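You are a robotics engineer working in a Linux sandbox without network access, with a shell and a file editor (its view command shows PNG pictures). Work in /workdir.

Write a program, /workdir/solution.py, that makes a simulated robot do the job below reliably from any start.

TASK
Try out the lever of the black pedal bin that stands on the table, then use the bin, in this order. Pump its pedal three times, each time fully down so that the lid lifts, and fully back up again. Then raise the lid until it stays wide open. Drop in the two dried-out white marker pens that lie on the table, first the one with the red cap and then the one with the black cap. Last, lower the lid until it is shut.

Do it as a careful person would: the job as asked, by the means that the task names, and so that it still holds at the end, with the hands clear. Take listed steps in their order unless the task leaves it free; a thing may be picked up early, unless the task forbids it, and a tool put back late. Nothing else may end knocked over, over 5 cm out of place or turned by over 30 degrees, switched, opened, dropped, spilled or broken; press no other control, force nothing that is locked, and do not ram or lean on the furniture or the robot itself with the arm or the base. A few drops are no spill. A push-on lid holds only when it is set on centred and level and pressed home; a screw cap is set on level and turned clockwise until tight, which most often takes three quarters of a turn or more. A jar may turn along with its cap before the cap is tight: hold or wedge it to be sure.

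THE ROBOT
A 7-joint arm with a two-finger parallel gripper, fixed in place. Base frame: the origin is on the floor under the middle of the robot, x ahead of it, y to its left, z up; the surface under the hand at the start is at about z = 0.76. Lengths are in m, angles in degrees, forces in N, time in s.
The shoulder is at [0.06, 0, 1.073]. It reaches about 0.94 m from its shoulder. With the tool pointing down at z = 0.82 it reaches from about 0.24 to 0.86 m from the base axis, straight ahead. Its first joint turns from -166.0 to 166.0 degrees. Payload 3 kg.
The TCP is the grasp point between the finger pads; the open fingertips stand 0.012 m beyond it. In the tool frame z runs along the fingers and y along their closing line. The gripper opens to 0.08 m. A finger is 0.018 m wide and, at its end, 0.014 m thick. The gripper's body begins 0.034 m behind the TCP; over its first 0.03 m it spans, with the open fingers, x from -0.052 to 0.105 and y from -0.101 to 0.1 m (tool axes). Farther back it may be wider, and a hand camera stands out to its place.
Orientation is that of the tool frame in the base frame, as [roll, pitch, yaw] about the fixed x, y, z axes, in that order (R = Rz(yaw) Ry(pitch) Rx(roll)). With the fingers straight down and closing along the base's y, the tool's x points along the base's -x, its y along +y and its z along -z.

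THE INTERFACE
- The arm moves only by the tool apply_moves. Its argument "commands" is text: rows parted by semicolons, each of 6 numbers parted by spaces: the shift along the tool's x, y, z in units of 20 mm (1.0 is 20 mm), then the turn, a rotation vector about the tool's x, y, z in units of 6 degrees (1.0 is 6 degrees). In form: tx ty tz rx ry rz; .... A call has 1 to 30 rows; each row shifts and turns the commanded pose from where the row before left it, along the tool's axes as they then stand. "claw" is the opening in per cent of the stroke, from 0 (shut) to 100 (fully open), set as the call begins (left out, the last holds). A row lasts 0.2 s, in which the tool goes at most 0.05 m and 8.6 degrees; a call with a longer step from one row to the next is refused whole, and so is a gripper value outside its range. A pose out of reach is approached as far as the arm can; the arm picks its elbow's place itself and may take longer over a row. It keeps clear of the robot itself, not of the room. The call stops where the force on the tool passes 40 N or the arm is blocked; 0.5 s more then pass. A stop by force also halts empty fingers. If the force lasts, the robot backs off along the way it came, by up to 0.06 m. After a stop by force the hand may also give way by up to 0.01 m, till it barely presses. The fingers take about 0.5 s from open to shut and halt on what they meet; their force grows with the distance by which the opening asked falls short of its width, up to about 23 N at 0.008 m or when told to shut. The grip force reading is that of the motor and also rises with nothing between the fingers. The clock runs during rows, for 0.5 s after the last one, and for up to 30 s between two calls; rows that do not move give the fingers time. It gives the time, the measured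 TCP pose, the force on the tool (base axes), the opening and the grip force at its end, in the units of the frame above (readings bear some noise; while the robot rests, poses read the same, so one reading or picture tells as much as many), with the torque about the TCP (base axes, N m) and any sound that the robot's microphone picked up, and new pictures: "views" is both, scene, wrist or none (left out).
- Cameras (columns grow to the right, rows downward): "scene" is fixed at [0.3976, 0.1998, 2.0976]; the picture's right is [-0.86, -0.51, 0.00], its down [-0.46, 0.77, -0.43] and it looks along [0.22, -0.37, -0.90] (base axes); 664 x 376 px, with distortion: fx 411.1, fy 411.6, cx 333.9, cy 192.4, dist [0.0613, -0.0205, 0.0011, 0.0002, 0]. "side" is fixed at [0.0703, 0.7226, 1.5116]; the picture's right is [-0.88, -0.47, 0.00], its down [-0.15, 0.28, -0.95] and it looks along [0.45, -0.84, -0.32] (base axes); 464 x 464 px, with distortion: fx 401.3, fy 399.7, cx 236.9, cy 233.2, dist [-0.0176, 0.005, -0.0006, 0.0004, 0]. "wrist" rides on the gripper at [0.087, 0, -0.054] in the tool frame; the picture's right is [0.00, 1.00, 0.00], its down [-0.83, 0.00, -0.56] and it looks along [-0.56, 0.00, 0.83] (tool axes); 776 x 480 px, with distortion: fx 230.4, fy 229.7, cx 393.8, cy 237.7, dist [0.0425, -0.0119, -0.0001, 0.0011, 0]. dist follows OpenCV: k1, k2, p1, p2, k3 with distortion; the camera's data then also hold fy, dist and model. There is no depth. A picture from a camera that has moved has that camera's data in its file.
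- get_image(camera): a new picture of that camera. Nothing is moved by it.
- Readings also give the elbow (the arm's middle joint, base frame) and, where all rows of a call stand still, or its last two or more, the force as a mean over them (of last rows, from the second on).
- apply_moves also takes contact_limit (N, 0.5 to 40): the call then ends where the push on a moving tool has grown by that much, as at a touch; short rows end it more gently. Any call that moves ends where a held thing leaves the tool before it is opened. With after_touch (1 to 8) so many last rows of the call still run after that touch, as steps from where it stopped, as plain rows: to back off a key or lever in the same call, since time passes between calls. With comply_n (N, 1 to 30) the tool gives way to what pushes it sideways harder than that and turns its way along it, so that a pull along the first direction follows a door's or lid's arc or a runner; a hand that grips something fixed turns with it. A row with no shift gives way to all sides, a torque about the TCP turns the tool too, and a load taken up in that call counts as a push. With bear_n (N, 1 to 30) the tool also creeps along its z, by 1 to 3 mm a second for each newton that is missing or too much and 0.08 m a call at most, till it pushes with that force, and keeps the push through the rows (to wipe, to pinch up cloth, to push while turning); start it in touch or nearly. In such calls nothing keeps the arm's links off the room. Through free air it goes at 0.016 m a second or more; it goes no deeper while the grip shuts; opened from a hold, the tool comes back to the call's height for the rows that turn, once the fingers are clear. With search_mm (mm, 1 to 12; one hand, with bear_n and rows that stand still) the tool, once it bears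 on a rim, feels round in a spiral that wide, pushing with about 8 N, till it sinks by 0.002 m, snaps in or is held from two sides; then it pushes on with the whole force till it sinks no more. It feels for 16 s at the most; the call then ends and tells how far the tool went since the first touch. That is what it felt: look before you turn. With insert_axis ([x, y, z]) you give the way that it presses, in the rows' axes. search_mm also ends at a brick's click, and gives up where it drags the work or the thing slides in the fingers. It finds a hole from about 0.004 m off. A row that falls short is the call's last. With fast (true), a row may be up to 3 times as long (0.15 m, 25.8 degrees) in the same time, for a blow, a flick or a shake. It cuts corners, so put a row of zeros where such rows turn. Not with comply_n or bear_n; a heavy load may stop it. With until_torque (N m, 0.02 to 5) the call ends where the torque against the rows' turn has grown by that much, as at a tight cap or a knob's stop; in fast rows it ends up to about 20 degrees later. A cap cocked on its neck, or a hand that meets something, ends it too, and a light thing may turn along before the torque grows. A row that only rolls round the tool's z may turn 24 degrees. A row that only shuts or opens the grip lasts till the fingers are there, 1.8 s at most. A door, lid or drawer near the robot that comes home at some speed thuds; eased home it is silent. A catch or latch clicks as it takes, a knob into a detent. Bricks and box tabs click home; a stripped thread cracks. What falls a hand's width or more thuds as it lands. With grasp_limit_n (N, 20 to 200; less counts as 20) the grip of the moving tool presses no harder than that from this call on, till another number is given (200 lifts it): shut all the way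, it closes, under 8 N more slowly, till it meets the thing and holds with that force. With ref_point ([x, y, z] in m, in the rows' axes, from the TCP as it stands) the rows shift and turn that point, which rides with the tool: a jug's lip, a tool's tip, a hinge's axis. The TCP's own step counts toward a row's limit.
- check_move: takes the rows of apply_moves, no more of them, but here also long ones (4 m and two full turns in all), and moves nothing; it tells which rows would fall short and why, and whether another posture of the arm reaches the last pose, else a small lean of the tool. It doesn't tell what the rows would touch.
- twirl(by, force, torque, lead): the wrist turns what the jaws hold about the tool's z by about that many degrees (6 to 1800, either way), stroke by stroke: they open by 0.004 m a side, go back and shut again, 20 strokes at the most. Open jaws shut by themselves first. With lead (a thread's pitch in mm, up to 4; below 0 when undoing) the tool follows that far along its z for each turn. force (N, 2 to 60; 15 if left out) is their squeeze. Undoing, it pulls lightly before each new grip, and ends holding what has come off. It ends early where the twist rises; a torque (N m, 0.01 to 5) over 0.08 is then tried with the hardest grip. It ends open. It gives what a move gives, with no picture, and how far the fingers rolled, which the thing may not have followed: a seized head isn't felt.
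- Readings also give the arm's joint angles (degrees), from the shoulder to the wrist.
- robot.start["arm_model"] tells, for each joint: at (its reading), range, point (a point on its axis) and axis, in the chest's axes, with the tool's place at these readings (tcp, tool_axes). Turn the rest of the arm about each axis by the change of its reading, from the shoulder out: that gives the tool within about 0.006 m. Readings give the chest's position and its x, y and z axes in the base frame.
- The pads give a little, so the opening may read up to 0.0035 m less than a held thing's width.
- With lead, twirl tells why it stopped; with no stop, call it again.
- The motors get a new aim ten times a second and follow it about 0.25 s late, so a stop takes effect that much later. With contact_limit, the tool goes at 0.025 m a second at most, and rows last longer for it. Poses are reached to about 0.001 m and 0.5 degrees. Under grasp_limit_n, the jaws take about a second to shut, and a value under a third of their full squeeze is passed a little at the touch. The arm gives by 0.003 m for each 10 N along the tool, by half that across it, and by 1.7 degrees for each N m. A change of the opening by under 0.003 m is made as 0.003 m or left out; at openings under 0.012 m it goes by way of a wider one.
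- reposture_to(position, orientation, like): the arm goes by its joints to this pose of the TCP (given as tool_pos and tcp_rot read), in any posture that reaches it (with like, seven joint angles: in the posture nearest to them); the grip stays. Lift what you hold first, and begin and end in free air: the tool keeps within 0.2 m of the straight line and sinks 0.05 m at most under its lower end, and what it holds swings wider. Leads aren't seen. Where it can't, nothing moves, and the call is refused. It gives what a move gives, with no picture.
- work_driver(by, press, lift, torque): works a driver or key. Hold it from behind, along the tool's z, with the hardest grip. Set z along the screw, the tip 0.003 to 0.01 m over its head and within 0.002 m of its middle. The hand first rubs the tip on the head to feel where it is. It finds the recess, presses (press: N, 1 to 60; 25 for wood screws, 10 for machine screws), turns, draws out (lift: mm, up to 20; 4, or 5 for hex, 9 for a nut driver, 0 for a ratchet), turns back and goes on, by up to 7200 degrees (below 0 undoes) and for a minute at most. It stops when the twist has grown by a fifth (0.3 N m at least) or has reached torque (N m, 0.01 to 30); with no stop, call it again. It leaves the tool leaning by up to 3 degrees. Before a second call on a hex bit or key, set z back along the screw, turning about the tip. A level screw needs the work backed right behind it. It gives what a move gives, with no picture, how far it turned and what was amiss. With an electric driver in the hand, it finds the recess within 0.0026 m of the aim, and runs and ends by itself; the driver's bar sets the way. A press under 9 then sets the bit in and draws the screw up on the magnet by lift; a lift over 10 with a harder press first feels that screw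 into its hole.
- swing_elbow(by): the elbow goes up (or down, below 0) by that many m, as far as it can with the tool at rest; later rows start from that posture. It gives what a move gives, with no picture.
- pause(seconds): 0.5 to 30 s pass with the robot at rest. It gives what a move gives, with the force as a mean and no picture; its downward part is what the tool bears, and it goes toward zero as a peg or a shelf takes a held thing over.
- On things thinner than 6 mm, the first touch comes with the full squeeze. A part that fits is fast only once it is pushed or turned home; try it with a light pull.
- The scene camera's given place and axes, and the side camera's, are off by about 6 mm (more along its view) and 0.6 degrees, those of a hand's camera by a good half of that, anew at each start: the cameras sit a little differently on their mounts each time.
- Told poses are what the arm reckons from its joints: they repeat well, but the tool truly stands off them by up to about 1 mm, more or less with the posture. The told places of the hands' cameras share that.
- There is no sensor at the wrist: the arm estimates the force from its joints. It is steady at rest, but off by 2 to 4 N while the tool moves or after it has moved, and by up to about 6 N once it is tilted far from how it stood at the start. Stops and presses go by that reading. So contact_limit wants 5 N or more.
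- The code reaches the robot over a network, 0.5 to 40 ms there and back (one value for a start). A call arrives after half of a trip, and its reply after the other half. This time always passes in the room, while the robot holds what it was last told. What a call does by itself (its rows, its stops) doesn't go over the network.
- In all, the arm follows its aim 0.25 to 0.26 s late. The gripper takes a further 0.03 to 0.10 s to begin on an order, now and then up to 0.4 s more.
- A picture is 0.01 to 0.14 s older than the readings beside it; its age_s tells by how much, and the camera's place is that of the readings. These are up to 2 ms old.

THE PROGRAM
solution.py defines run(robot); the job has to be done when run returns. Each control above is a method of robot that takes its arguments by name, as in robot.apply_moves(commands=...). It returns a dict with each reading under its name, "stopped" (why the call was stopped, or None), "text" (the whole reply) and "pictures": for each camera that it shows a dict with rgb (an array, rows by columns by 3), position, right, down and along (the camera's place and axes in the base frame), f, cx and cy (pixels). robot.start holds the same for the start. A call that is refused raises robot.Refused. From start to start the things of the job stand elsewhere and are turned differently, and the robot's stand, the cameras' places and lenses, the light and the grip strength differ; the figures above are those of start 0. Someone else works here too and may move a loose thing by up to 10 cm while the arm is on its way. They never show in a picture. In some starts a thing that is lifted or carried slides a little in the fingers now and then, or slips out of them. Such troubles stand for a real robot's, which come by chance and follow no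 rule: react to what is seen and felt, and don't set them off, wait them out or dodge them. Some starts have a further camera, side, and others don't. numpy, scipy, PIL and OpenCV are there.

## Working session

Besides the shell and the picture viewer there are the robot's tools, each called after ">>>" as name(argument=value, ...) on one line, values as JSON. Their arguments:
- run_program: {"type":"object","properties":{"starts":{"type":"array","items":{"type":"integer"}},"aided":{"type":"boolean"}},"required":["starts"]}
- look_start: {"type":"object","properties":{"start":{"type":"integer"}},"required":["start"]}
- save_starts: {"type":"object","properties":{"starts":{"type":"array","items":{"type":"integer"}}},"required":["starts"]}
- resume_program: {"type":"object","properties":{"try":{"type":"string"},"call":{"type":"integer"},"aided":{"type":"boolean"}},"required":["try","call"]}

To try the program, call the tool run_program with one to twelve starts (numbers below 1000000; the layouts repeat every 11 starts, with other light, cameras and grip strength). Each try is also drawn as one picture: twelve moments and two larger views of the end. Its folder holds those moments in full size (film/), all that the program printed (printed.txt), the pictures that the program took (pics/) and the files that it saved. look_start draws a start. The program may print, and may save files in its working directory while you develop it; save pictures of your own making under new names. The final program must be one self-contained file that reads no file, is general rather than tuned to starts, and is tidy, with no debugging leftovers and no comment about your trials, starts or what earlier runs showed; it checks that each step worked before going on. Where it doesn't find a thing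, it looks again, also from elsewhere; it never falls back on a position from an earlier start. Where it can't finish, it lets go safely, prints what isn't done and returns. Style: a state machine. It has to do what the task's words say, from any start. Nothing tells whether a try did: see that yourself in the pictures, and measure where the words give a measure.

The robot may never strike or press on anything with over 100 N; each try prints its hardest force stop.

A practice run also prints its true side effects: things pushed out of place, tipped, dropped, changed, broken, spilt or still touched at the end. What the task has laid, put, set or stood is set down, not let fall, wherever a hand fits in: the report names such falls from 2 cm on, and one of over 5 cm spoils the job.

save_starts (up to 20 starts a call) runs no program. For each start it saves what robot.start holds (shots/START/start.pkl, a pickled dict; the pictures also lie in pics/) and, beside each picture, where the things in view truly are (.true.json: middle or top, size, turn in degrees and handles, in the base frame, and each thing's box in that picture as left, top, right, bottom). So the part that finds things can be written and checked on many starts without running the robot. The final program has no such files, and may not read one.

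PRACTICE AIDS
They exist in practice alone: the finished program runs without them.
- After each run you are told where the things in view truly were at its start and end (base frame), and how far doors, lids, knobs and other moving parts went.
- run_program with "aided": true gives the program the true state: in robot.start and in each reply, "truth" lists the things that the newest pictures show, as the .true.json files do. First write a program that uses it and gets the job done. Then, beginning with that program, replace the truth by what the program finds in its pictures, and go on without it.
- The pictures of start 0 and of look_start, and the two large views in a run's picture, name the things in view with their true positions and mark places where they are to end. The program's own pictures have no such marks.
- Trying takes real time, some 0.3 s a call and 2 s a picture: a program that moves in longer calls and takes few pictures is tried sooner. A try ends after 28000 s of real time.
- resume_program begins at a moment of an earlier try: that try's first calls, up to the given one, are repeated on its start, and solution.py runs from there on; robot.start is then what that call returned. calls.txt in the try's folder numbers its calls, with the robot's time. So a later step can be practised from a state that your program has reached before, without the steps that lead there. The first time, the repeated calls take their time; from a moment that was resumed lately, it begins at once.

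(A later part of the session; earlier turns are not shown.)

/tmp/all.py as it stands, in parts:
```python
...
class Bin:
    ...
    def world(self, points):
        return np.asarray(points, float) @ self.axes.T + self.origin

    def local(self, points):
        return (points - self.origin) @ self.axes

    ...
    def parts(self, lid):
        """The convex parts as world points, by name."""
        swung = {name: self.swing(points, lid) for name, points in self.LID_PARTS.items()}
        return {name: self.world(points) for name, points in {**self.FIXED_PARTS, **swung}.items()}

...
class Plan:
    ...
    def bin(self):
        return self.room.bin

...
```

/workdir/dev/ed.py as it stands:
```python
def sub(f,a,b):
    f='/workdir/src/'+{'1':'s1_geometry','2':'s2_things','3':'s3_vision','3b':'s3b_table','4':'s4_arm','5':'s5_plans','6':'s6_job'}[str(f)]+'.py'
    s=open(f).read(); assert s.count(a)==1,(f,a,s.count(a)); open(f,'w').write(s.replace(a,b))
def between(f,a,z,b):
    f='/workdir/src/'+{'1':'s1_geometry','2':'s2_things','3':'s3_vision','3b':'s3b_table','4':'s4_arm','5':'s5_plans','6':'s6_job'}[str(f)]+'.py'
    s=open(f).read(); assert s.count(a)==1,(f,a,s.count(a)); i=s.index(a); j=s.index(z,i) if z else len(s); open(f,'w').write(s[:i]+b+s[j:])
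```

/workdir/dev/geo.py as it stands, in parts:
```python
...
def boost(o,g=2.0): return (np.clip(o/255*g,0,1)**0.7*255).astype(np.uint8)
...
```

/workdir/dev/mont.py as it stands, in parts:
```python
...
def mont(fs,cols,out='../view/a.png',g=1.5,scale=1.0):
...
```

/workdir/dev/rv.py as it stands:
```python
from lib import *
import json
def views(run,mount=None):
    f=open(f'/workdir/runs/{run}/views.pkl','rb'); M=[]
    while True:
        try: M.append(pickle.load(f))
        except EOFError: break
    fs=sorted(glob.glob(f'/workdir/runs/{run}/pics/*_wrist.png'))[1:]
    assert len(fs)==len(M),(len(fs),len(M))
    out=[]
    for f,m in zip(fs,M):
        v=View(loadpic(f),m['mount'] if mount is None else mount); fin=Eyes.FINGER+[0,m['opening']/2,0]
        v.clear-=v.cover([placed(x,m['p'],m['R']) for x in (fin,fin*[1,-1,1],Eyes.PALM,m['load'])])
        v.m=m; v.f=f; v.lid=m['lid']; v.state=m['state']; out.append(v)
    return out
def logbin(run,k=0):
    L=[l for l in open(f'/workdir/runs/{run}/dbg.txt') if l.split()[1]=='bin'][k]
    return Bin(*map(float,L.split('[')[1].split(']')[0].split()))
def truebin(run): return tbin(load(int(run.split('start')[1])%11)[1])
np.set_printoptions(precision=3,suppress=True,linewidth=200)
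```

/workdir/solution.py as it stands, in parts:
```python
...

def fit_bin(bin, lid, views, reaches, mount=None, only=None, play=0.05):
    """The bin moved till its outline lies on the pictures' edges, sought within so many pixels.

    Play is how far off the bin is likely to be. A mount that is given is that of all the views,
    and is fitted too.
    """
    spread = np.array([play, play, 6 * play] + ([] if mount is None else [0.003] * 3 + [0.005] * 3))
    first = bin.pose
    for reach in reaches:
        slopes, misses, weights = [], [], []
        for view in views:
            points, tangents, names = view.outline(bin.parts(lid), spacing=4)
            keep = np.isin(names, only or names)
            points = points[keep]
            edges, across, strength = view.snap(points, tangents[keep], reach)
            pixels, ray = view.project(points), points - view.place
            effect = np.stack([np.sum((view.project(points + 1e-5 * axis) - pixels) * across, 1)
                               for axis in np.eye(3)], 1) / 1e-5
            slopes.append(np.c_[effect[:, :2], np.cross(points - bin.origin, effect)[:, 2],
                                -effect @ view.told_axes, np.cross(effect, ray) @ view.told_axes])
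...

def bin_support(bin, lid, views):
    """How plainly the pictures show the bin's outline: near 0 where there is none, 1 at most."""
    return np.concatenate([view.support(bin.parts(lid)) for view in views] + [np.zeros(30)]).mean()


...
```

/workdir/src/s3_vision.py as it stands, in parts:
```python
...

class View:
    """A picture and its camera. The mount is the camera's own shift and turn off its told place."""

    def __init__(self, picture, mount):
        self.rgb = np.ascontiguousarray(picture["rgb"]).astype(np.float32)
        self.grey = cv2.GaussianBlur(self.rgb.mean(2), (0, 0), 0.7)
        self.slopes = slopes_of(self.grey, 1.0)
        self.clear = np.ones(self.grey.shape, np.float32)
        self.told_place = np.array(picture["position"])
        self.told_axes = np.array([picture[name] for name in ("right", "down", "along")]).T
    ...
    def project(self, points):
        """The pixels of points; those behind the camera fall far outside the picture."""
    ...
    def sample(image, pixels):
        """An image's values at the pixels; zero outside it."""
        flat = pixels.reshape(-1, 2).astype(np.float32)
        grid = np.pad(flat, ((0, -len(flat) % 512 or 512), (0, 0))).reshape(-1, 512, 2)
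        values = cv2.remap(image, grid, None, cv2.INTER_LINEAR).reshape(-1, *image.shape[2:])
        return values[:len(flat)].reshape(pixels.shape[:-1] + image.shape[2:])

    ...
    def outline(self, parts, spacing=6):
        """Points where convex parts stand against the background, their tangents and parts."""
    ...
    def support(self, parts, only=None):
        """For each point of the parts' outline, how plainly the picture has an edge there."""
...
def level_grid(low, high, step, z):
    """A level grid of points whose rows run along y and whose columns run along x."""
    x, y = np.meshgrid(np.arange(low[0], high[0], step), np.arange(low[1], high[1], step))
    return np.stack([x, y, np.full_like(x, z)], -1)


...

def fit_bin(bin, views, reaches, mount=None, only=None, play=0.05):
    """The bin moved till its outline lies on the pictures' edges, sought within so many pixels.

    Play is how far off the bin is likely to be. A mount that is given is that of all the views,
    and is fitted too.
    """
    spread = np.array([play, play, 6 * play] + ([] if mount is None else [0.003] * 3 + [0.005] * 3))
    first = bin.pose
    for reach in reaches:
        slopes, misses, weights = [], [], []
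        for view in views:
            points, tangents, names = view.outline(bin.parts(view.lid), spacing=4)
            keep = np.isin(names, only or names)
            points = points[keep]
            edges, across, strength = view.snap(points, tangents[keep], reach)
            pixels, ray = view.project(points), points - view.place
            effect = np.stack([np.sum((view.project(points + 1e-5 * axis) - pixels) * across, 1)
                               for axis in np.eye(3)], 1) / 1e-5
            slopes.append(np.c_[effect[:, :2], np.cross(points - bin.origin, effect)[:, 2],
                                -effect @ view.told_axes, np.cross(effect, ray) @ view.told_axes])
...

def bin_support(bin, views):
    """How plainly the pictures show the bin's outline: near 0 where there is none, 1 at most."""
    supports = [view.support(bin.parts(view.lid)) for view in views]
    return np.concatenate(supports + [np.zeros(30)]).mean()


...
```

```bash
cd /workdir/dev; python3 - <<'E'
from ed import *
sub(3,'def fit_bin(bin, views,','def fit_bin(bin, lid, views,')
sub(3,'view.outline(bin.parts(view.lid), spacing=4)','view.outline(bin.parts(lid), spacing=4)')
sub(3,'''def bin_support(bin, views):''','''def bin_support(bin, lid, views):''')
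sub(3,'''view.support(bin.parts(view.lid)) for''','''view.support(bin.parts(lid)) for''')
sub(3,'''    spread = np.array([play, play, 6 * play] + ([] if mount is None else [0.003] * 3 + [0.005] * 3))
''','''    spread = np.array([play, play, 6 * play] + ([] if mount is None else MOUNT_PLAY))
''')
sub(3,'''class View:
''','''MOUNT_PLAY = [0.003, 0.003, 0.005, 0.005, 0.005, 0.005]


class View:
''')
E
cat > t15.py <<'E'
from rv import *
def inside(view,bin):
    step=0.002
    grid=level_grid((-0.13,-0.13),(0.13,0.13),step,0.035)
    rgb=cv2.GaussianBlur(view.sample(view.rgb,view.project(bin.world(grid))),(0,0),1.2)
    grey=rgb.mean(2)
    floor=cv2.morphologyEx(grey,cv2.MORPH_OPEN,cv2.getStructuringElement(cv2.MORPH_ELLIPSE,(23,23)))
    ratio=(grey+1)/(floor+2)
    x,y=grid[...,0],grid[...,1]
    ok=(np.hypot(x,y)<0.122)&~((x>0.058)&(abs(y)<0.016))
    return rgb,ratio,ok
if __name__=='__main__':
  ims=[]
  for i in (0,3,6,7,8,9,10):
    run=f'010_start{i}'; B=truebin(run)
    for v in views(run):
        if v.state=='DROP' and not len(v.m['load']):
            rgb,ratio,ok=inside(v,B); m=(ratio>2.0)&ok
            print(i,B.local(v.place).round(2),[round(float(((ratio>t)&ok).sum()*4e-6/0.00144),2) for t in (1.6,2,2.5)])
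            ims.append(np.vstack([boost(rgb[...,::-1],4),cv2.applyColorMap(np.uint8(np.clip(ratio*ok*60,0,255)),cv2.COLORMAP_JET)]))
  mont(ims,7,'/workdir/view/a.png',scale=1.5)
E
python3 t15.py
```

```text
0 [0.02 0.02 0.55] [1.62, 1.14, 0.85]
0 [0.02 0.02 0.55] [3.08, 2.44, 1.91]
3 [0.02 0.02 0.55] [1.47, 1.01, 0.66]
3 [0.02 0.02 0.55] [2.96, 2.16, 1.65]
6 [0.02 0.02 0.55] [1.87, 1.31, 0.95]
6 [0.02 0.02 0.55] [2.36, 1.86, 1.57]
7 [0.02 0.02 0.55] [1.9, 1.25, 0.89]
7 [0.02 0.02 0.55] [2.99, 2.21, 1.66]
8 [0.02 0.02 0.55] [1.42, 1.03, 0.85]
8 [0.02 0.02 0.55] [1.58, 1.17, 0.88]
9 [0.02 0.02 0.55] [1.29, 0.94, 0.67]
9 [0.02 0.02 0.55] [2.19, 1.66, 1.12]
10 [0.02 0.02 0.56] [1.73, 1.14, 0.9]
10 [0.02 0.02 0.56] [2.57, 2.03, 1.64]
```

View /workdir/view/a.png

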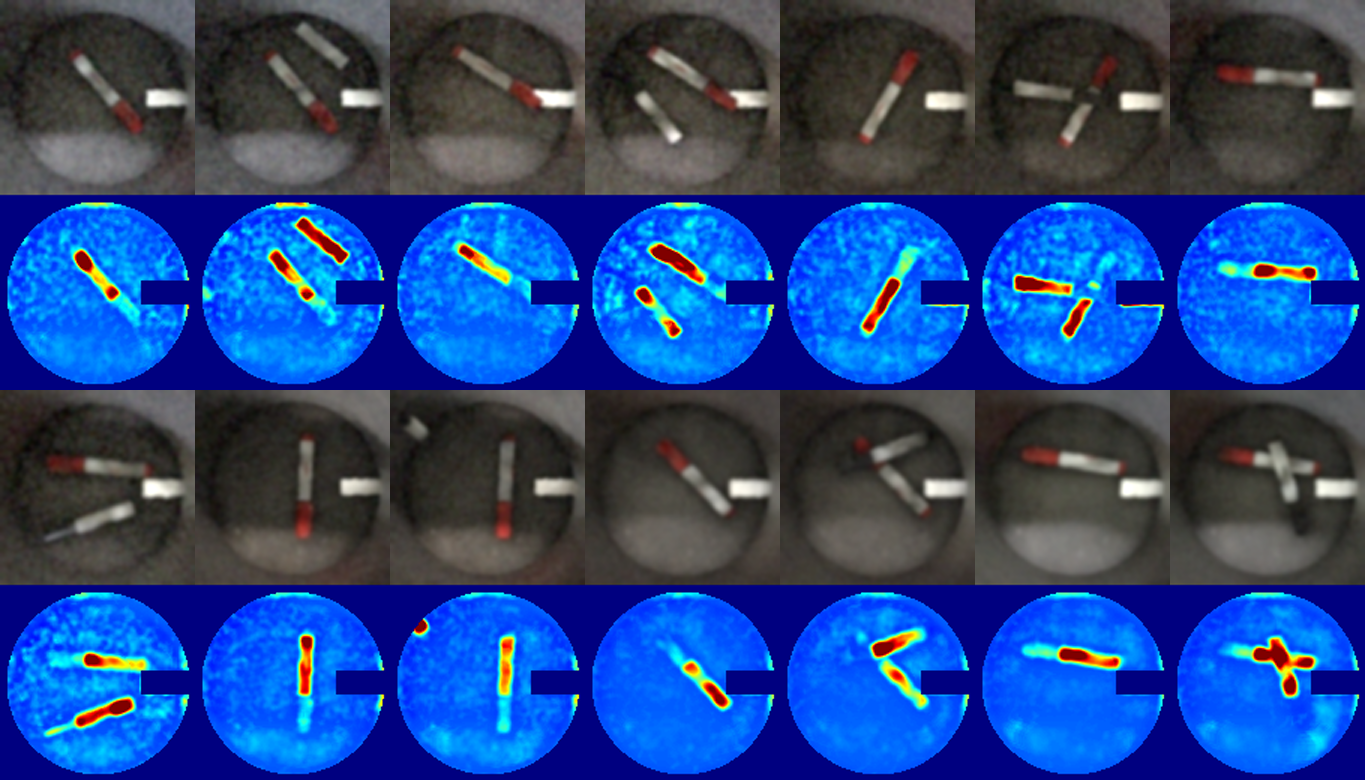

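```bash
cd /workdir; ls; ls dev src; cat dev/build.sh; cat dev/ed.py; cat dev/dbg.py; wc -l src/*
```

```text
__pycache__
dev
pics
runs
shots
solution.py
src
start0
view
dev:
base.py
build.sh
calib.py
clut.pkl
dbg.py
ds.py
ed.py
ex1.py
ex2.py
ex3.py
ex4.py
ex5.py
ex6.py
geo.py
kin.py
lib.py
mont.py
mounts.pkl
opt1.py
opt2.py
rv.py
t1.py
t10.py
t11.py
t12.py
t13.py
t14.py
t15.py
t2.py
t3.py
t4.py
t5.py
t6.py
t7.py
t8.py
t9.py

src:
s1_geometry.py
s2_things.py
s3_vision.py
s3b_table.py
s4_arm.py
s5_plans.py
s6_job.py
#!/bin/bash
cd /workdir
cat src/s1_geometry.py src/s2_things.py src/s3_vision.py src/s3b_table.py src/s4_arm.py src/s5_plans.py src/s6_job.py > /tmp/sol.py
if [ "$1" = final ]; then grep -v '^ *dbg(' /tmp/sol.py > solution.py; else cat /tmp/sol.py dev/dbg.py > solution.py; fi
python3 -m py_compile solution.py && wc -l solution.py
def sub(f,a,b):
    f='/workdir/src/'+{'1':'s1_geometry','2':'s2_things','3':'s3_vision','3b':'s3b_table','4':'s4_arm','5':'s5_plans','6':'s6_job'}[str(f)]+'.py'
    s=open(f).read(); assert s.count(a)==1,(f,a,s.count(a)); open(f,'w').write(s.replace(a,b))
def between(f,a,z,b):
    f='/workdir/src/'+{'1':'s1_geometry','2':'s2_things','3':'s3_vision','3b':'s3b_table','4':'s4_arm','5':'s5_plans','6':'s6_job'}[str(f)]+'.py'
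    s=open(f).read(); assert s.count(a)==1,(f,a,s.count(a)); i=s.index(a); j=s.index(z,i) if z else len(s); open(f,'w').write(s[:i]+b+s[j:])


def dbg(job, *a):
    def f(v):
        if isinstance(v, (np.ndarray, list, tuple)):
            return "[" + " ".join(f(x) for x in v) + "]"
        if isinstance(v, (float, np.floating)):
            return "%.3g" % v if abs(v) >= 1 else "%.4f" % v
        return str(v)
    if a[:2] == ("", "view"):
        import pickle
        arm = job.arm
        with open("views.pkl", "ab") as out:
            pickle.dump(dict(time=arm.reply["time"], lid=arm.room.lid, opening=arm.opening, load=arm.load, p=arm.p, R=arm.R,
                             mount=job.hand_mount.copy(), state=_pics[-1]), out)
    if len(a) == 1:
        _pics.append(a[0])
    if a[0]:
        with open("dbg.txt", "a") as out:
            out.write("%.0f " % job.arm.reply["time"] + " ".join(f(v) for v in a) + "\n")


_take, _init, _view, _pics = Arm.take, Job.__init__, View.__init__, []


def take(self, reply, aim=None):
    _take(self, reply, aim)
    with open("moves.txt", "a") as out:
        out.write("%.1f p %s miss %s f %s tq %s w %.4f q %s %s %s\n" % (
            reply["time"], self.p.round(4), None if aim is None else ((self.p - aim[0]) * 1000).round(1),
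            self.force, reply["wrist_torque"], self.opening, np.degrees(self.q).round().astype(int), self.stopped or "",
            reply.get("text", "").partition("heard")[2][:60].replace("\n", " ")))
    if self.stopped:
        with open("dbg.txt", "a") as out:
            out.write("%.0f STOP %s p %s f %s\n" % (reply["time"], self.stopped, self.p, self.force))


Arm.take = take
   77 src/s1_geometry.py
   97 src/s2_things.py
  216 src/s3_vision.py
  159 src/s3b_table.py
  322 src/s4_arm.py
  195 src/s5_plans.py
  325 src/s6_job.py
 1391 total
```

```bash
cd /workdir; cat src/s1_geometry.py src/s2_things.py
```

```text
"""Pump a pedal bin's pedal, raise its lid, drop two marker pens in and lower the lid.

The program is a state machine (class Job). It finds the bin, the pens and the clutter in its
pictures, plans each hand pose against a model of the arm and the room, and checks each step.
Lengths are in metres and angles in radians, unless a name says otherwise.
"""
from enum import Enum

import cv2
import numpy as np
from scipy import ndimage
from scipy.spatial.transform import Rotation

# ----------------------------------------------------------------------------------------------
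# Geometry
# ----------------------------------------------------------------------------------------------

TABLE_Z = 0.76
UP = np.array([0.0, 0.0, 1.0])


def unit(v):
    v = np.asarray(v, float)
    return v / np.linalg.norm(v, axis=-1, keepdims=True)


def turn(vector):
    """Rotation matrices of rotation vectors."""
    return Rotation.from_rotvec(vector).as_matrix()


def turn_of(matrix):
    """Rotation vectors of rotation matrices."""
    return Rotation.from_matrix(matrix).as_rotvec()


def frame(z, x):
    """Axes (as columns) with the given z, and with x as near to the given one as can be."""
    z = unit(z)
    x = unit(x - z * np.sum(np.asarray(x) * z, -1, keepdims=True))
    return np.stack([x, np.cross(z, x), z], -1)


def heading(angle):
    """Level unit vectors."""
    angle = np.asarray(angle, float)
    return np.stack([np.cos(angle), np.sin(angle), np.zeros_like(angle)], -1)


def rings(profile, count):
    """Points on level circles about the z axis; the profile lists (radius, z)."""
    around = heading(np.linspace(0, 2 * np.pi, count, endpoint=False))
    return np.vstack([radius * around + z * UP for radius, z in profile])


def box_points(x, y, z, step):
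    """Points on the faces of a box."""
    lines = [np.linspace(a, b, int(np.ceil((b - a) / step)) + 1) for a, b in (x, y, z)]
    grid = np.stack(np.meshgrid(*lines, indexing="ij"), -1)
    shell = np.ones(grid.shape[:3], bool)
    shell[1:-1, 1:-1, 1:-1] = False
    return grid[shell]


def cylinder_gap(points, centre, radius, bottom, top):
    """Signed distance from an upright cylinder."""
    out = np.hypot(points[..., 0] - centre[0], points[..., 1] - centre[1]) - radius
    over = np.maximum(points[..., 2] - top, bottom - points[..., 2])
    return np.where((out > 0) & (over > 0), np.hypot(out, over), np.maximum(out, over))


def box_gap(points, low, high):
    """Signed distance from a box that is square to the axes."""
    out = np.maximum(np.array(low) - points, points - np.array(high))
    return np.linalg.norm(np.maximum(out, 0), axis=-1) + np.minimum(out.max(-1), 0)


# ----------------------------------------------------------------------------------------------
# The things of the job
# ----------------------------------------------------------------------------------------------

def plate(x0, x1, half0, half1, corner, z0, z1):
    """Corner points of a flat plate with rounded corners; it is half0 wide at x0, half1 at x1."""
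    outline = []
    for k, (x, y) in enumerate([(x1, half1), (x0, half0), (x0, -half0), (x1, -half1)]):
        middle = np.array([x, y, 0]) - corner * np.sqrt(2) * heading((k + 0.5) * np.pi / 2)
        outline.append(middle + corner * heading(np.linspace(k, k + 1, 4) * np.pi / 2))
    outline = np.vstack(outline)
    return np.vstack([outline + z0 * UP, outline + z1 * UP])


class Bin:
    """The bin's shape and place. Its frame stands on the table, with x toward the pedal."""

    RADIUS = 0.125
    RIM_Z = 0.347
    HINGE = np.array([-0.125, 0.0, 0.349])
    WIDE_OPEN = np.radians(94)
    TAB_Z = 0.3527
    PEDAL_Z = 0.043
    PEDAL_TRAVEL = 0.027
    FIXED_PARTS = {
        "body": rings([(0.123, 0.0), (0.1225, 0.02), (0.122, 0.34)], 72),
        "band": rings([(0.124, 0.3365), (0.124, 0.346)], 72),
        "pedal": plate(0.128, 0.175, 0.046, 0.046, 0.01, 0.037, PEDAL_Z),
    }
    LID_PARTS = {
        "lid": rings([(0.123, 0.346), (0.125, 0.349), (0.125, 0.3555), (0.115, 0.365),
                      (0.103, 0.373), (0.085, 0.378), (0.05, 0.3865), (0.02, 0.388)], 72),
        "tab": plate(0.11, 0.145, 0.039, 0.035, 0.005, 0.3505, 0.355),
    }

    def __init__(self, x, y, yaw):
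        self.pose = np.array([x, y, yaw])
        self.origin = np.array([x, y, TABLE_Z])
        self.axes = turn(yaw * UP)
        self.side = 1.0 if self.local(np.zeros(3))[1] > 0 else -1.0

    def world(self, points):
        return np.asarray(points, float) @ self.axes.T + self.origin

    def local(self, points):
        return (points - self.origin) @ self.axes

    def near_side(self, points):
        """World points, from bin coordinates whose y counts toward the robot."""
        return self.world(np.asarray(points, float) * [1, self.side, 1])

    @classmethod
    def swing(cls, points, lid):
        """Where points of the shut lid are once it has turned by this angle (bin frame)."""
        return (points - cls.HINGE) @ turn([0, lid, 0]) + cls.HINGE

    def parts(self, lid):
        """The convex parts as world points, by name."""
        swung = {name: self.swing(points, lid) for name, points in self.LID_PARTS.items()}
        return {name: self.world(points) for name, points in {**self.FIXED_PARTS, **swung}.items()}

    def gap(self, points, lid):
        """Signed distance from the bin; an open bin is hollow."""
        local = self.local(points)
        on_lid = self.swing(local, -lid)
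        body = cylinder_gap(local, (0, 0), self.RADIUS, -1, self.RIM_Z)
        if lid > 1:
            body = np.maximum(body, -cylinder_gap(local, (0, 0), self.RADIUS - 0.01, 0.03, 1))
        return np.minimum.reduce([
            body,
            box_gap(local, (0.12, -0.045, 0.015), (0.175, 0.045, self.PEDAL_Z)),
            cylinder_gap(on_lid, (0, 0), self.RADIUS, self.RIM_Z, 0.365),
            cylinder_gap(on_lid, (0, 0), 0.105, self.RIM_Z, 0.39),
            box_gap(on_lid, (0.11, -0.038, 0.35), (0.147, 0.038, 0.356))])


class Pen:
    """A marker on the table: the middle of its white barrel and the unit vector toward its cap."""

    LENGTH = 0.135
    RADIUS = 0.009
    BARREL_OFFSET = 0.0205

    def __init__(self, colour, barrel, toward_cap):
        self.colour, self.barrel, self.axis = colour, barrel, toward_cap
        self.middle = barrel + self.BARREL_OFFSET * toward_cap

    def hull(self):
        ends = rings([(self.RADIUS + 0.002, end * self.LENGTH / 2) for end in (-1, 1)], 8)
        return self.middle + ends @ frame(self.axis, UP).T

    def gap(self, points):
        along = np.clip((points - self.middle) @ self.axis, -self.LENGTH / 2, self.LENGTH / 2)
        nearest = self.middle + along[..., None] * self.axis
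        return np.linalg.norm(points - nearest, axis=-1) - self.RADIUS
```

```bash
cd /workdir; cat src/s3_vision.py src/s3b_table.py
```

```text
# ----------------------------------------------------------------------------------------------
# Seeing: pictures, and the bin in them
# ----------------------------------------------------------------------------------------------

MOUNT_PLAY = [0.003, 0.003, 0.005, 0.005, 0.005, 0.005]


class View:
    """A picture and its camera. The mount is the camera's own shift and turn off its told place."""

    def __init__(self, picture, mount):
        self.rgb = np.ascontiguousarray(picture["rgb"]).astype(np.float32)
        self.grey = cv2.GaussianBlur(self.rgb.mean(2), (0, 0), 0.7)
        self.slopes = slopes_of(self.grey, 1.0)
        self.clear = np.ones(self.grey.shape, np.float32)
        self.told_place = np.array(picture["position"])
        self.told_axes = np.array([picture[name] for name in ("right", "down", "along")]).T
        self.focal = np.array([picture["f"], picture.get("fy", picture["f"])])
        self.centre = np.array([picture["cx"], picture["cy"]])
        self.dist = np.array(picture.get("dist", np.zeros(5)))
        self.mount = mount

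    @property
    def place(self):
        return self.told_place + self.told_axes @ self.mount[:3]

    def ahead(self, points):
        """Points in the camera's axes."""
        return (points - self.place) @ self.told_axes @ turn(self.mount[3:])

    def project(self, points):
        """The pixels of points; those behind the camera fall far outside the picture."""
        ahead = self.ahead(points)
        x, y = np.moveaxis(ahead[..., :2] / np.maximum(ahead[..., 2:], 1e-3), -1, 0)
        k1, k2, p1, p2, k3 = self.dist
        r2 = np.minimum(x * x + y * y, 4.0)
        gain = 1 + r2 * (k1 + r2 * (k2 + r2 * k3))
        bent = np.stack([x * gain + 2 * p1 * x * y + p2 * (r2 + 2 * x * x),
                         y * gain + 2 * p2 * x * y + p1 * (r2 + 2 * y * y)], -1)
        return np.where(ahead[..., 2:] > 1e-3, bent * self.focal + self.centre, -1e4)

    @staticmethod
    def sample(image, pixels):
        """An image's values at the pixels; zero outside it."""
        flat = pixels.reshape(-1, 2).astype(np.float32)
        grid = np.pad(flat, ((0, -len(flat) % 512 or 512), (0, 0))).reshape(-1, 512, 2)
        values = cv2.remap(image, grid, None, cv2.INTER_LINEAR).reshape(-1, *image.shape[2:])
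        return values[:len(flat)].reshape(pixels.shape[:-1] + image.shape[2:])

    def sees(self, pixels):
        return self.sample(self.clear, pixels) > 0.99

    def cover(self, things, margin=0):
        """An image that is 1 where convex things, each given by its points, are in view."""
        image = np.zeros(self.grey.shape, np.float32)
        for points in things:
            pixels = self.project(points[self.ahead(points)[:, 2] > 0.005])
            if len(pixels) > 2:
                cv2.fillConvexPoly(image, cv2.convexHull(np.int32(pixels.round())), 1)
        return cv2.dilate(image, np.ones((2 * margin + 1,) * 2))

    def across(self, points, tangents):
        """The pixels of points on an edge, and the unit vectors along and across it there."""
        pixels = self.project(points)
        along = unit(self.project(points + 1e-3 * tangents) - pixels + 1e-9)
        return pixels, along, along[..., ::-1] * [1, -1]

    def outline(self, parts, spacing=6):
        """Points where convex parts stand against the background, their tangents and parts."""
        hulls = {}
        for name, points in parts.items():
            ahead = self.ahead(points)
            keep = ahead[:, 2] > 0.01
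            if keep.sum() > 2:
                flat = (ahead[keep, :2] / ahead[keep, 2:] * self.focal).astype(np.float32)
                order = cv2.convexHull(flat, returnPoints=False)[:, 0]
                order = np.r_[order, order[0]]
                hulls[name] = points[keep][order], flat[order], ahead[keep, 2][order]
        found = [(np.zeros((0, 3)), np.zeros((0, 3)), np.zeros(0, str))]
        for name, (corners, flat, depth) in hulls.items():
            way = np.r_[0, np.cumsum(np.linalg.norm(np.diff(flat, axis=0), axis=1))]
            at = np.arange(0, way[-1], spacing)
            k = np.searchsorted(way, at, "right") - 1
            share = ((at - way[k]) / (way[k + 1] - way[k]))[:, None]
            spots = flat[k] + share * (flat[k + 1] - flat[k])
            share = share / (share + (1 - share) * (depth[k + 1] / depth[k])[:, None])
            points = corners[k] + share * (corners[k + 1] - corners[k])
            keep = self.sees(self.project(points))
            for other, (_, ring, _) in hulls.items():
                if other != name:
                    side, to = np.diff(ring, axis=0), spots[:, None] - ring[:-1]
                    keep &= (side[:, 0] * to[..., 1] - side[:, 1] * to[..., 0]).min(1) < 0
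            found.append((points[keep], unit(corners[k + 1] - corners[k])[keep],
                          np.full(keep.sum(), name)))
        return tuple(np.concatenate(column) for column in zip(*found))

    def snap(self, points, tangents, reach):
        """The picture's edges within reach of an outline: pixels, normals and strengths (0..1)."""
        pixels, along, across = self.across(points, tangents)
        offsets = np.arange(-reach - 1, reach + 1.1, 0.5)
        strip = (pixels[:, None, None] + offsets[:, None, None] * across[:, None, None]
                 + np.arange(-3, 4)[:, None] * along[:, None, None])
        profile = self.sample(self.grey, strip).mean(2)
        slope = np.abs(profile[:, 2:] - profile[:, :-2])
        before, slope, after, offsets = slope[:, :-2], slope[:, 1:-1], slope[:, 2:], offsets[2:-2]
        strength = slope / (slope + 1 + 0.05 * profile[:, 2:-2]) * (slope >= np.maximum(before, after))
        best = np.arange(len(pixels)), (strength * np.exp(-(offsets / reach) ** 2)).argmax(1)
        bend = np.minimum(before[best] - 2 * slope[best] + after[best], -1e-6)
        offset = offsets[best[1]] + np.clip(0.25 * (before[best] - after[best]) / bend, -0.25, 0.25)
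        strength = strength[best] * self.sees(strip[:, [0, -1], 3]).all(1)
        return pixels + offset[:, None] * across, across, strength

    def support(self, parts, only=None):
        """For each point of the parts' outline, how plainly the picture has an edge there."""
        points, tangents, names = self.outline(parts, spacing=4)
        keep = np.isin(names, only or list(parts))
        pixels, along, across = self.across(points[keep], tangents[keep])
        slopes = self.sample(self.slopes, pixels)
        return np.sum(slopes * across, -1) ** 2 - np.sum(slopes * along, -1) ** 2


def slopes_of(grey, blur):
    """The gradient of a grey image, scaled so that any plain edge has about unit length."""
    grey = cv2.GaussianBlur(grey, (0, 0), blur)
    slopes = np.stack(np.gradient(grey)[::-1], -1)
    floor = (0.5 + 0.02 * grey[..., None]) / blur
    return slopes / np.sqrt(np.sum(slopes ** 2, -1, keepdims=True) + floor ** 2)


def level_grid(low, high, step, z):
    """A level grid of points whose rows run along y and whose columns run along x."""
    x, y = np.meshgrid(np.arange(low[0], high[0], step), np.arange(low[1], high[1], step))
    return np.stack([x, y, np.full_like(x, z)], -1)


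def bin_spots(views, count=4):
    """The likeliest places of the bin: where the pictures show a dark disc as wide as its top."""
    step, span = 0.004, 36
    grid = level_grid((0.1, -1.0), (1.2, 1.0), step, TABLE_Z + Bin.TAB_Z)
    x, y = np.meshgrid(*[np.arange(-span, span + 1) * step] * 2)
    ring = np.exp(-((np.hypot(x, y) - Bin.RADIUS) / step) ** 2)
    ring = ring / ring.sum() * np.exp(2j * np.arctan2(y, x))
    disc = np.hypot(x, y) < Bin.RADIUS - 0.01
    total = 0.0
    for view in views:
        pixels = view.project(grid)
        grey, seen = view.sample(view.grey, pixels), view.sees(pixels)
        slopes = slopes_of(grey, 1.0) * ndimage.binary_erosion(seen, iterations=3)[..., None]
        edges = (slopes[..., 0] + 1j * slopes[..., 1]) ** 2
        round_edge = cv2.filter2D(edges.real, -1, ring.real) + cv2.filter2D(edges.imag, -1, ring.imag)
        bright = cv2.filter2D(1.0 * (seen & (grey > 110)), -1, disc / disc.sum())
        total += ndimage.maximum_filter(round_edge, 7) + 0.2 * round_edge - bright
    peaks = total == ndimage.maximum_filter(total, 15)
    return grid[peaks][np.argsort(-total[peaks])[:count], :2]


def bin_yaw(spot, lid, views):
    """The turn of a bin at this spot that best explains the edges of its pedal, tab and lid."""
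    yaws = np.radians(np.arange(0, 360, 3))
    only = ["pedal", "tab", "lid"] if lid > 0.1 else ["pedal", "tab"]
    sums = [sum(view.support(Bin(*spot, yaw).parts(lid), only).sum() for view in views)
            for yaw in yaws]
    return yaws[np.argmax(ndimage.gaussian_filter1d(sums, 1, mode="wrap"))]


def fit_bin(bin, lid, views, reaches, mount=None, only=None, play=0.05):
    """The bin moved till its outline lies on the pictures' edges, sought within so many pixels.

    Play is how far off the bin is likely to be. A mount that is given is that of all the views,
    and is fitted too.
    """
    spread = np.array([play, play, 6 * play] + ([] if mount is None else MOUNT_PLAY))
    first = bin.pose
    for reach in reaches:
        slopes, misses, weights = [], [], []
        for view in views:
            points, tangents, names = view.outline(bin.parts(lid), spacing=4)
            keep = np.isin(names, only or names)
            points = points[keep]
            edges, across, strength = view.snap(points, tangents[keep], reach)
            pixels, ray = view.project(points), points - view.place
            effect = np.stack([np.sum((view.project(points + 1e-5 * axis) - pixels) * across, 1)
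                               for axis in np.eye(3)], 1) / 1e-5
            slopes.append(np.c_[effect[:, :2], np.cross(points - bin.origin, effect)[:, 2],
                                -effect @ view.told_axes, np.cross(effect, ray) @ view.told_axes])
            misses.append(np.sum((edges - pixels) * across, 1))
            weights.append(strength ** 2)
        slopes, misses = np.vstack(slopes)[:, :len(spread)], np.concatenate(misses)
        off = np.r_[bin.pose - first, [] if mount is None else mount]
        step = np.zeros(len(spread))
        for _ in range(8):
            weight = np.concatenate(weights) / (1 + (3 * (misses - slopes @ step) / reach) ** 2)
            step = np.linalg.solve((slopes.T * weight) @ slopes + np.diag(spread ** -2),
                                   slopes.T @ (weight * misses) - off / spread ** 2)
        bin = Bin(*bin.pose + step[:3])
        if mount is not None:
            mount += step[3:]
    return bin


def bin_support(bin, lid, views):
    """How plainly the pictures show the bin's outline: near 0 where there is none, 1 at most."""
    supports = [view.support(bin.parts(lid)) for view in views]
    return np.concatenate(supports + [np.zeros(30)]).mean()


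def lid_angle(bin, view):
    """The lid's angle in a picture, or None where the picture doesn't tell."""
    angles, scores = np.radians(np.arange(0, 97)), []
    for angle in angles:
        parts = bin.parts(angle)
        support = view.support({name: parts[name] for name in Bin.LID_PARTS})
        scores.append(support.sum() / (len(support) + 15))
    return angles[np.argmax(scores)] if max(scores) > 0.25 else None


# ----------------------------------------------------------------------------------------------
# Seeing: the pens and the clutter on the dark cloth
# ----------------------------------------------------------------------------------------------

def over_cloth(view, bin):
    """The picture in multiples of the colour of the cloth round the bin."""
    pixels = view.project(bin.world(rings([(r, 0.0) for r in np.arange(0.15, 0.45, 0.02)], 90)))
    colours = view.sample(view.rgb, pixels[view.sees(pixels)])
    if len(colours) < 50:
        colours = view.rgb.reshape(-1, 3)
    greys = colours.mean(1)
    cloth = colours[greys <= 1.6 * np.percentile(greys, 30)]
    return view.rgb / np.maximum(np.median(cloth, 0), 4).astype(np.float32)


def behind_bin(view, bin, lid, points):
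    """Which of the points the bin hides."""
    cover = view.cover(bin.parts(lid).values())
    touch = np.sum((bin.origin - view.place)[:2] ** 2) - Bin.RADIUS ** 2
    beyond = np.sum((points - view.place)[..., :2] ** 2, -1) > touch
    return beyond & (view.sample(cover, view.project(points)) > 0)


def white_bars(white, step):
    """How much each place looks like the middle of a white barrel on dark cloth, and its angle."""
    x, y = np.meshgrid(*[np.arange(-20, 21) * step] * 2)
    angles, scores = np.radians(np.arange(0, 180, 10)), []
    for angle in angles:
        u, v = x * np.cos(angle) + y * np.sin(angle), y * np.cos(angle) - x * np.sin(angle)
        means = []
        for at_u, at_v, half_u, half_v in [(0.017, 0, 0.017, 0.005), (0, 0.022, 0.036, 0.004),
                                           (0.052, 0, 0.006, 0.007)]:
            box = np.float32((abs(u - at_u) <= half_u) & (abs(v - at_v) <= half_v))
            means.append([cv2.filter2D(white, -1, b / b.sum()) for b in (box, box[::-1, ::-1])])
        barrel, flanks, ends = np.array(means)
        around = np.maximum(ends.max(0), 0.7 * flanks.min(0) + 0.3 * flanks.max(0))
        scores.append((barrel.min(0) - around) / (barrel.max(0) + 1.5))
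    return np.max(scores, 0), angles[np.argmax(scores, 0)]


def trace_pen(view, relative, spot, angle):
    """The pen whose white barrel lies about here and its likeness (0..1), or None."""
    patch = level_grid((-0.09, -0.03), (0.0901, 0.0301), 0.001, 0.0)
    u, v = patch[..., 0], patch[..., 1]
    core = (abs(u) < 0.03) & (abs(v) < 0.005)
    for _ in range(4):
        axes = turn(angle * UP)
        colours = view.sample(relative, view.project(spot + patch @ axes.T))
        white = colours.min(2)
        level = np.median(white[core])
        weight = np.clip((white - 1) / max(level - 1, 1) * 4 - 1.5, 0, 1)
        middle = weight * (abs(u) < 0.028) * (abs(v) < 0.016) + 1e-9
        slope, aside = np.polyfit(u.ravel(), v.ravel(), 1, w=np.sqrt(middle.ravel()))
        barrel = (weight[abs(v[:, 0]) < 0.006].mean(0) > 0.7) & (abs(u[0]) < 0.052)
        if not barrel.any():
            return None
        ends = u[0][barrel][[0, -1]]
        spot, angle = spot + axes @ [ends.mean(), aside, 0], angle + np.clip(slope, -0.1, 0.1)
    slant = abs(unit(spot - view.place) @ axes)
    width = middle.sum() / 55 * 0.001 * slant[2] / np.hypot(slant[1], slant[2])
    if not (0.068 < ends[1] - ends[0] < 0.092 and 0.012 < width < 0.023 and level > 3.5):
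        return None
    redness = (colours[..., 0] - colours[..., 1:].max(2)) / level
    collars, caps = ([(abs(u - at * way) < half) & (abs(v) < 0.007) for way in (1, -1)]
                     for at, half in ((0.044, 0.003), (0.064, 0.011)))
    colour = "red" if max(redness[part].mean() for part in collars + caps) > 0.2 else "black"
    sign = redness if colour == "red" else np.minimum(white, 2.5)
    beside = (abs(v) > 0.012) & (abs(v) < 0.02)
    contrasts = [abs(sign[cap].mean() - sign[beside & cap.any(0)].mean()) for cap in caps]
    toward_cap = axes[:, 0] * (1 if contrasts[0] > contrasts[1] else -1)
    ray = (view.place - spot) @ axes
    spot = spot + axes[:, 0] * 0.8 * Pen.RADIUS * ray[0] / ray[2]
    alone = np.mean(colours.max(2)[(abs(v) > 0.019) & (abs(u) < 0.06)] < 1.9)
    even = np.mean(abs(colours[core] / level - 1) < 0.3)
    return Pen(colour, spot, toward_cap), alone * even


def find_pens(views, bin, lid, middle, span):
    """Pens within the span of a place, as (score, pen), with the likeliest first."""
    step = 0.003
    grid = level_grid(middle - span, middle + span, step, TABLE_Z + Pen.RADIUS)
    relatives = [over_cloth(view, bin) for view in views]
    whites, sights = [], []
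    for view, relative in zip(views, relatives):
        pixels, ray = view.project(grid), view.place - grid
        seen = view.sees(pixels) & ~behind_bin(view, bin, lid, grid) & (unit(ray)[..., 2] > 0.5)
        whites.append(np.where(seen, view.sample(relative.min(2), pixels), np.inf))
        sights.append(ndimage.minimum_filter(seen, 21) * unit(ray)[..., 2] ** 2 / ray[..., 2])
    scores, angles = white_bars(np.nan_to_num(np.min(whites, 0), posinf=0), step)
    found = []
    for peak in zip(*np.nonzero((scores == ndimage.maximum_filter(scores, 11)) & (scores > 0.3))):
        traces = [(sight[peak], trace_pen(view, relative, grid[peak], angles[peak]))
                  for view, relative, sight in zip(views, relatives, sights) if sight[peak] > 0]
        good = [(sight, *trace) for sight, trace in traces if trace]
        if good:
            likeness = sum(sight * like for sight, _, like in good) / sum(s for s, _ in traces)
            pen = max(good, key=lambda entry: entry[0])[1]
            found.append((scores[peak] * likeness, pen))
    return sorted(found, key=lambda entry: -entry[0])


class Clutter:
    """The space near the bin that other things may take up: all that no picture shows clear."""

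    STEP = 0.005
    TALLEST = 0.16
    LOW, HIGH = np.array([-0.6, -0.35, 0.0]), np.array([0.6, 0.6, 0.25])

    def __init__(self, bin):
        self.bin = bin
        lines = [np.arange(a, b, self.STEP) for a, b in zip(self.LOW, self.HIGH)]
        self.cells = bin.near_side(np.stack(np.meshgrid(*lines, indexing="ij"), -1))
        self.unseen = self.cells[..., 2] < TABLE_Z + self.TALLEST
        self.cloth_votes = np.zeros(self.unseen.shape[:2])
        self.field = None

    def carve(self, view, bin, lid):
        """Clear the space through which the picture shows dark cloth or the bin."""
        dark = cv2.GaussianBlur(over_cloth(view, bin), (0, 0), 0.8).max(2) < 1.7
        patches, _ = ndimage.label(dark)
        dark &= np.bincount(patches.ravel())[patches] > 1500
        verdicts = np.where(dark, 1, -1).astype(np.float32) * view.clear

        def verdict(points):
            return view.sample(verdicts, view.project(points)) * ~behind_bin(view, bin, lid, points)

        self.cloth_votes += verdict(self.cells[:, :, 0])
        self.unseen[self.unseen] = verdict(self.cells[self.unseen]) < 0.5

    def table_top(self):
        """The table's extent, without its very edge."""
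        patches, _ = ndimage.label(ndimage.binary_opening(self.cloth_votes > 0.5, np.ones((9, 9))))
        largest = patches == 1 + np.argmax(np.bincount(patches.ravel(), minlength=2)[1:])
        corners = cv2.boxPoints(cv2.minAreaRect(np.argwhere(largest.T).astype(np.float32)))
        top = cv2.fillConvexPoly(np.zeros(largest.shape, np.uint8), corners.astype(np.int32), 1)
        return ndimage.binary_erosion(top, iterations=3, border_value=1)

    def settle(self, bin, pens):
        """Work out the distances, leaving out the things that have a model of their own."""
        taken = self.unseen & self.table_top()[..., None]
        points = self.cells[taken]
        gaps = [bin.gap(points, 0.0) - 0.007] + [pen.gap(points) for pen in pens]
        taken[taken] = np.min(gaps, 0) > 0.018
        taken = ndimage.binary_opening(taken, np.ones((2, 2, 1)))
        grounded = taken & (self.cells[..., 2] < TABLE_Z + 0.02)
        taken = ndimage.binary_propagation(grounded, np.ones((3, 3, 3)), taken)
        self.taken = np.logical_or.accumulate(taken[..., ::-1], 2)[..., ::-1]
        self.field = self.STEP * (ndimage.distance_transform_edt(~self.taken)
                                  - ndimage.distance_transform_edt(self.taken))

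    def gap(self, points):
        local = self.bin.local(points) * [1, self.bin.side, 1]
        index = np.moveaxis((local - self.LOW) / self.STEP, -1, 0)
        near = ndimage.map_coordinates(self.field, index, order=1, mode="nearest")
        near += np.maximum(local[..., 2] - self.HIGH[2], 0)
        inside = np.minimum(local - self.LOW, self.HIGH - local)[..., 0]
        return np.minimum(near, np.maximum(inside, local[..., 2] - self.TALLEST))
```

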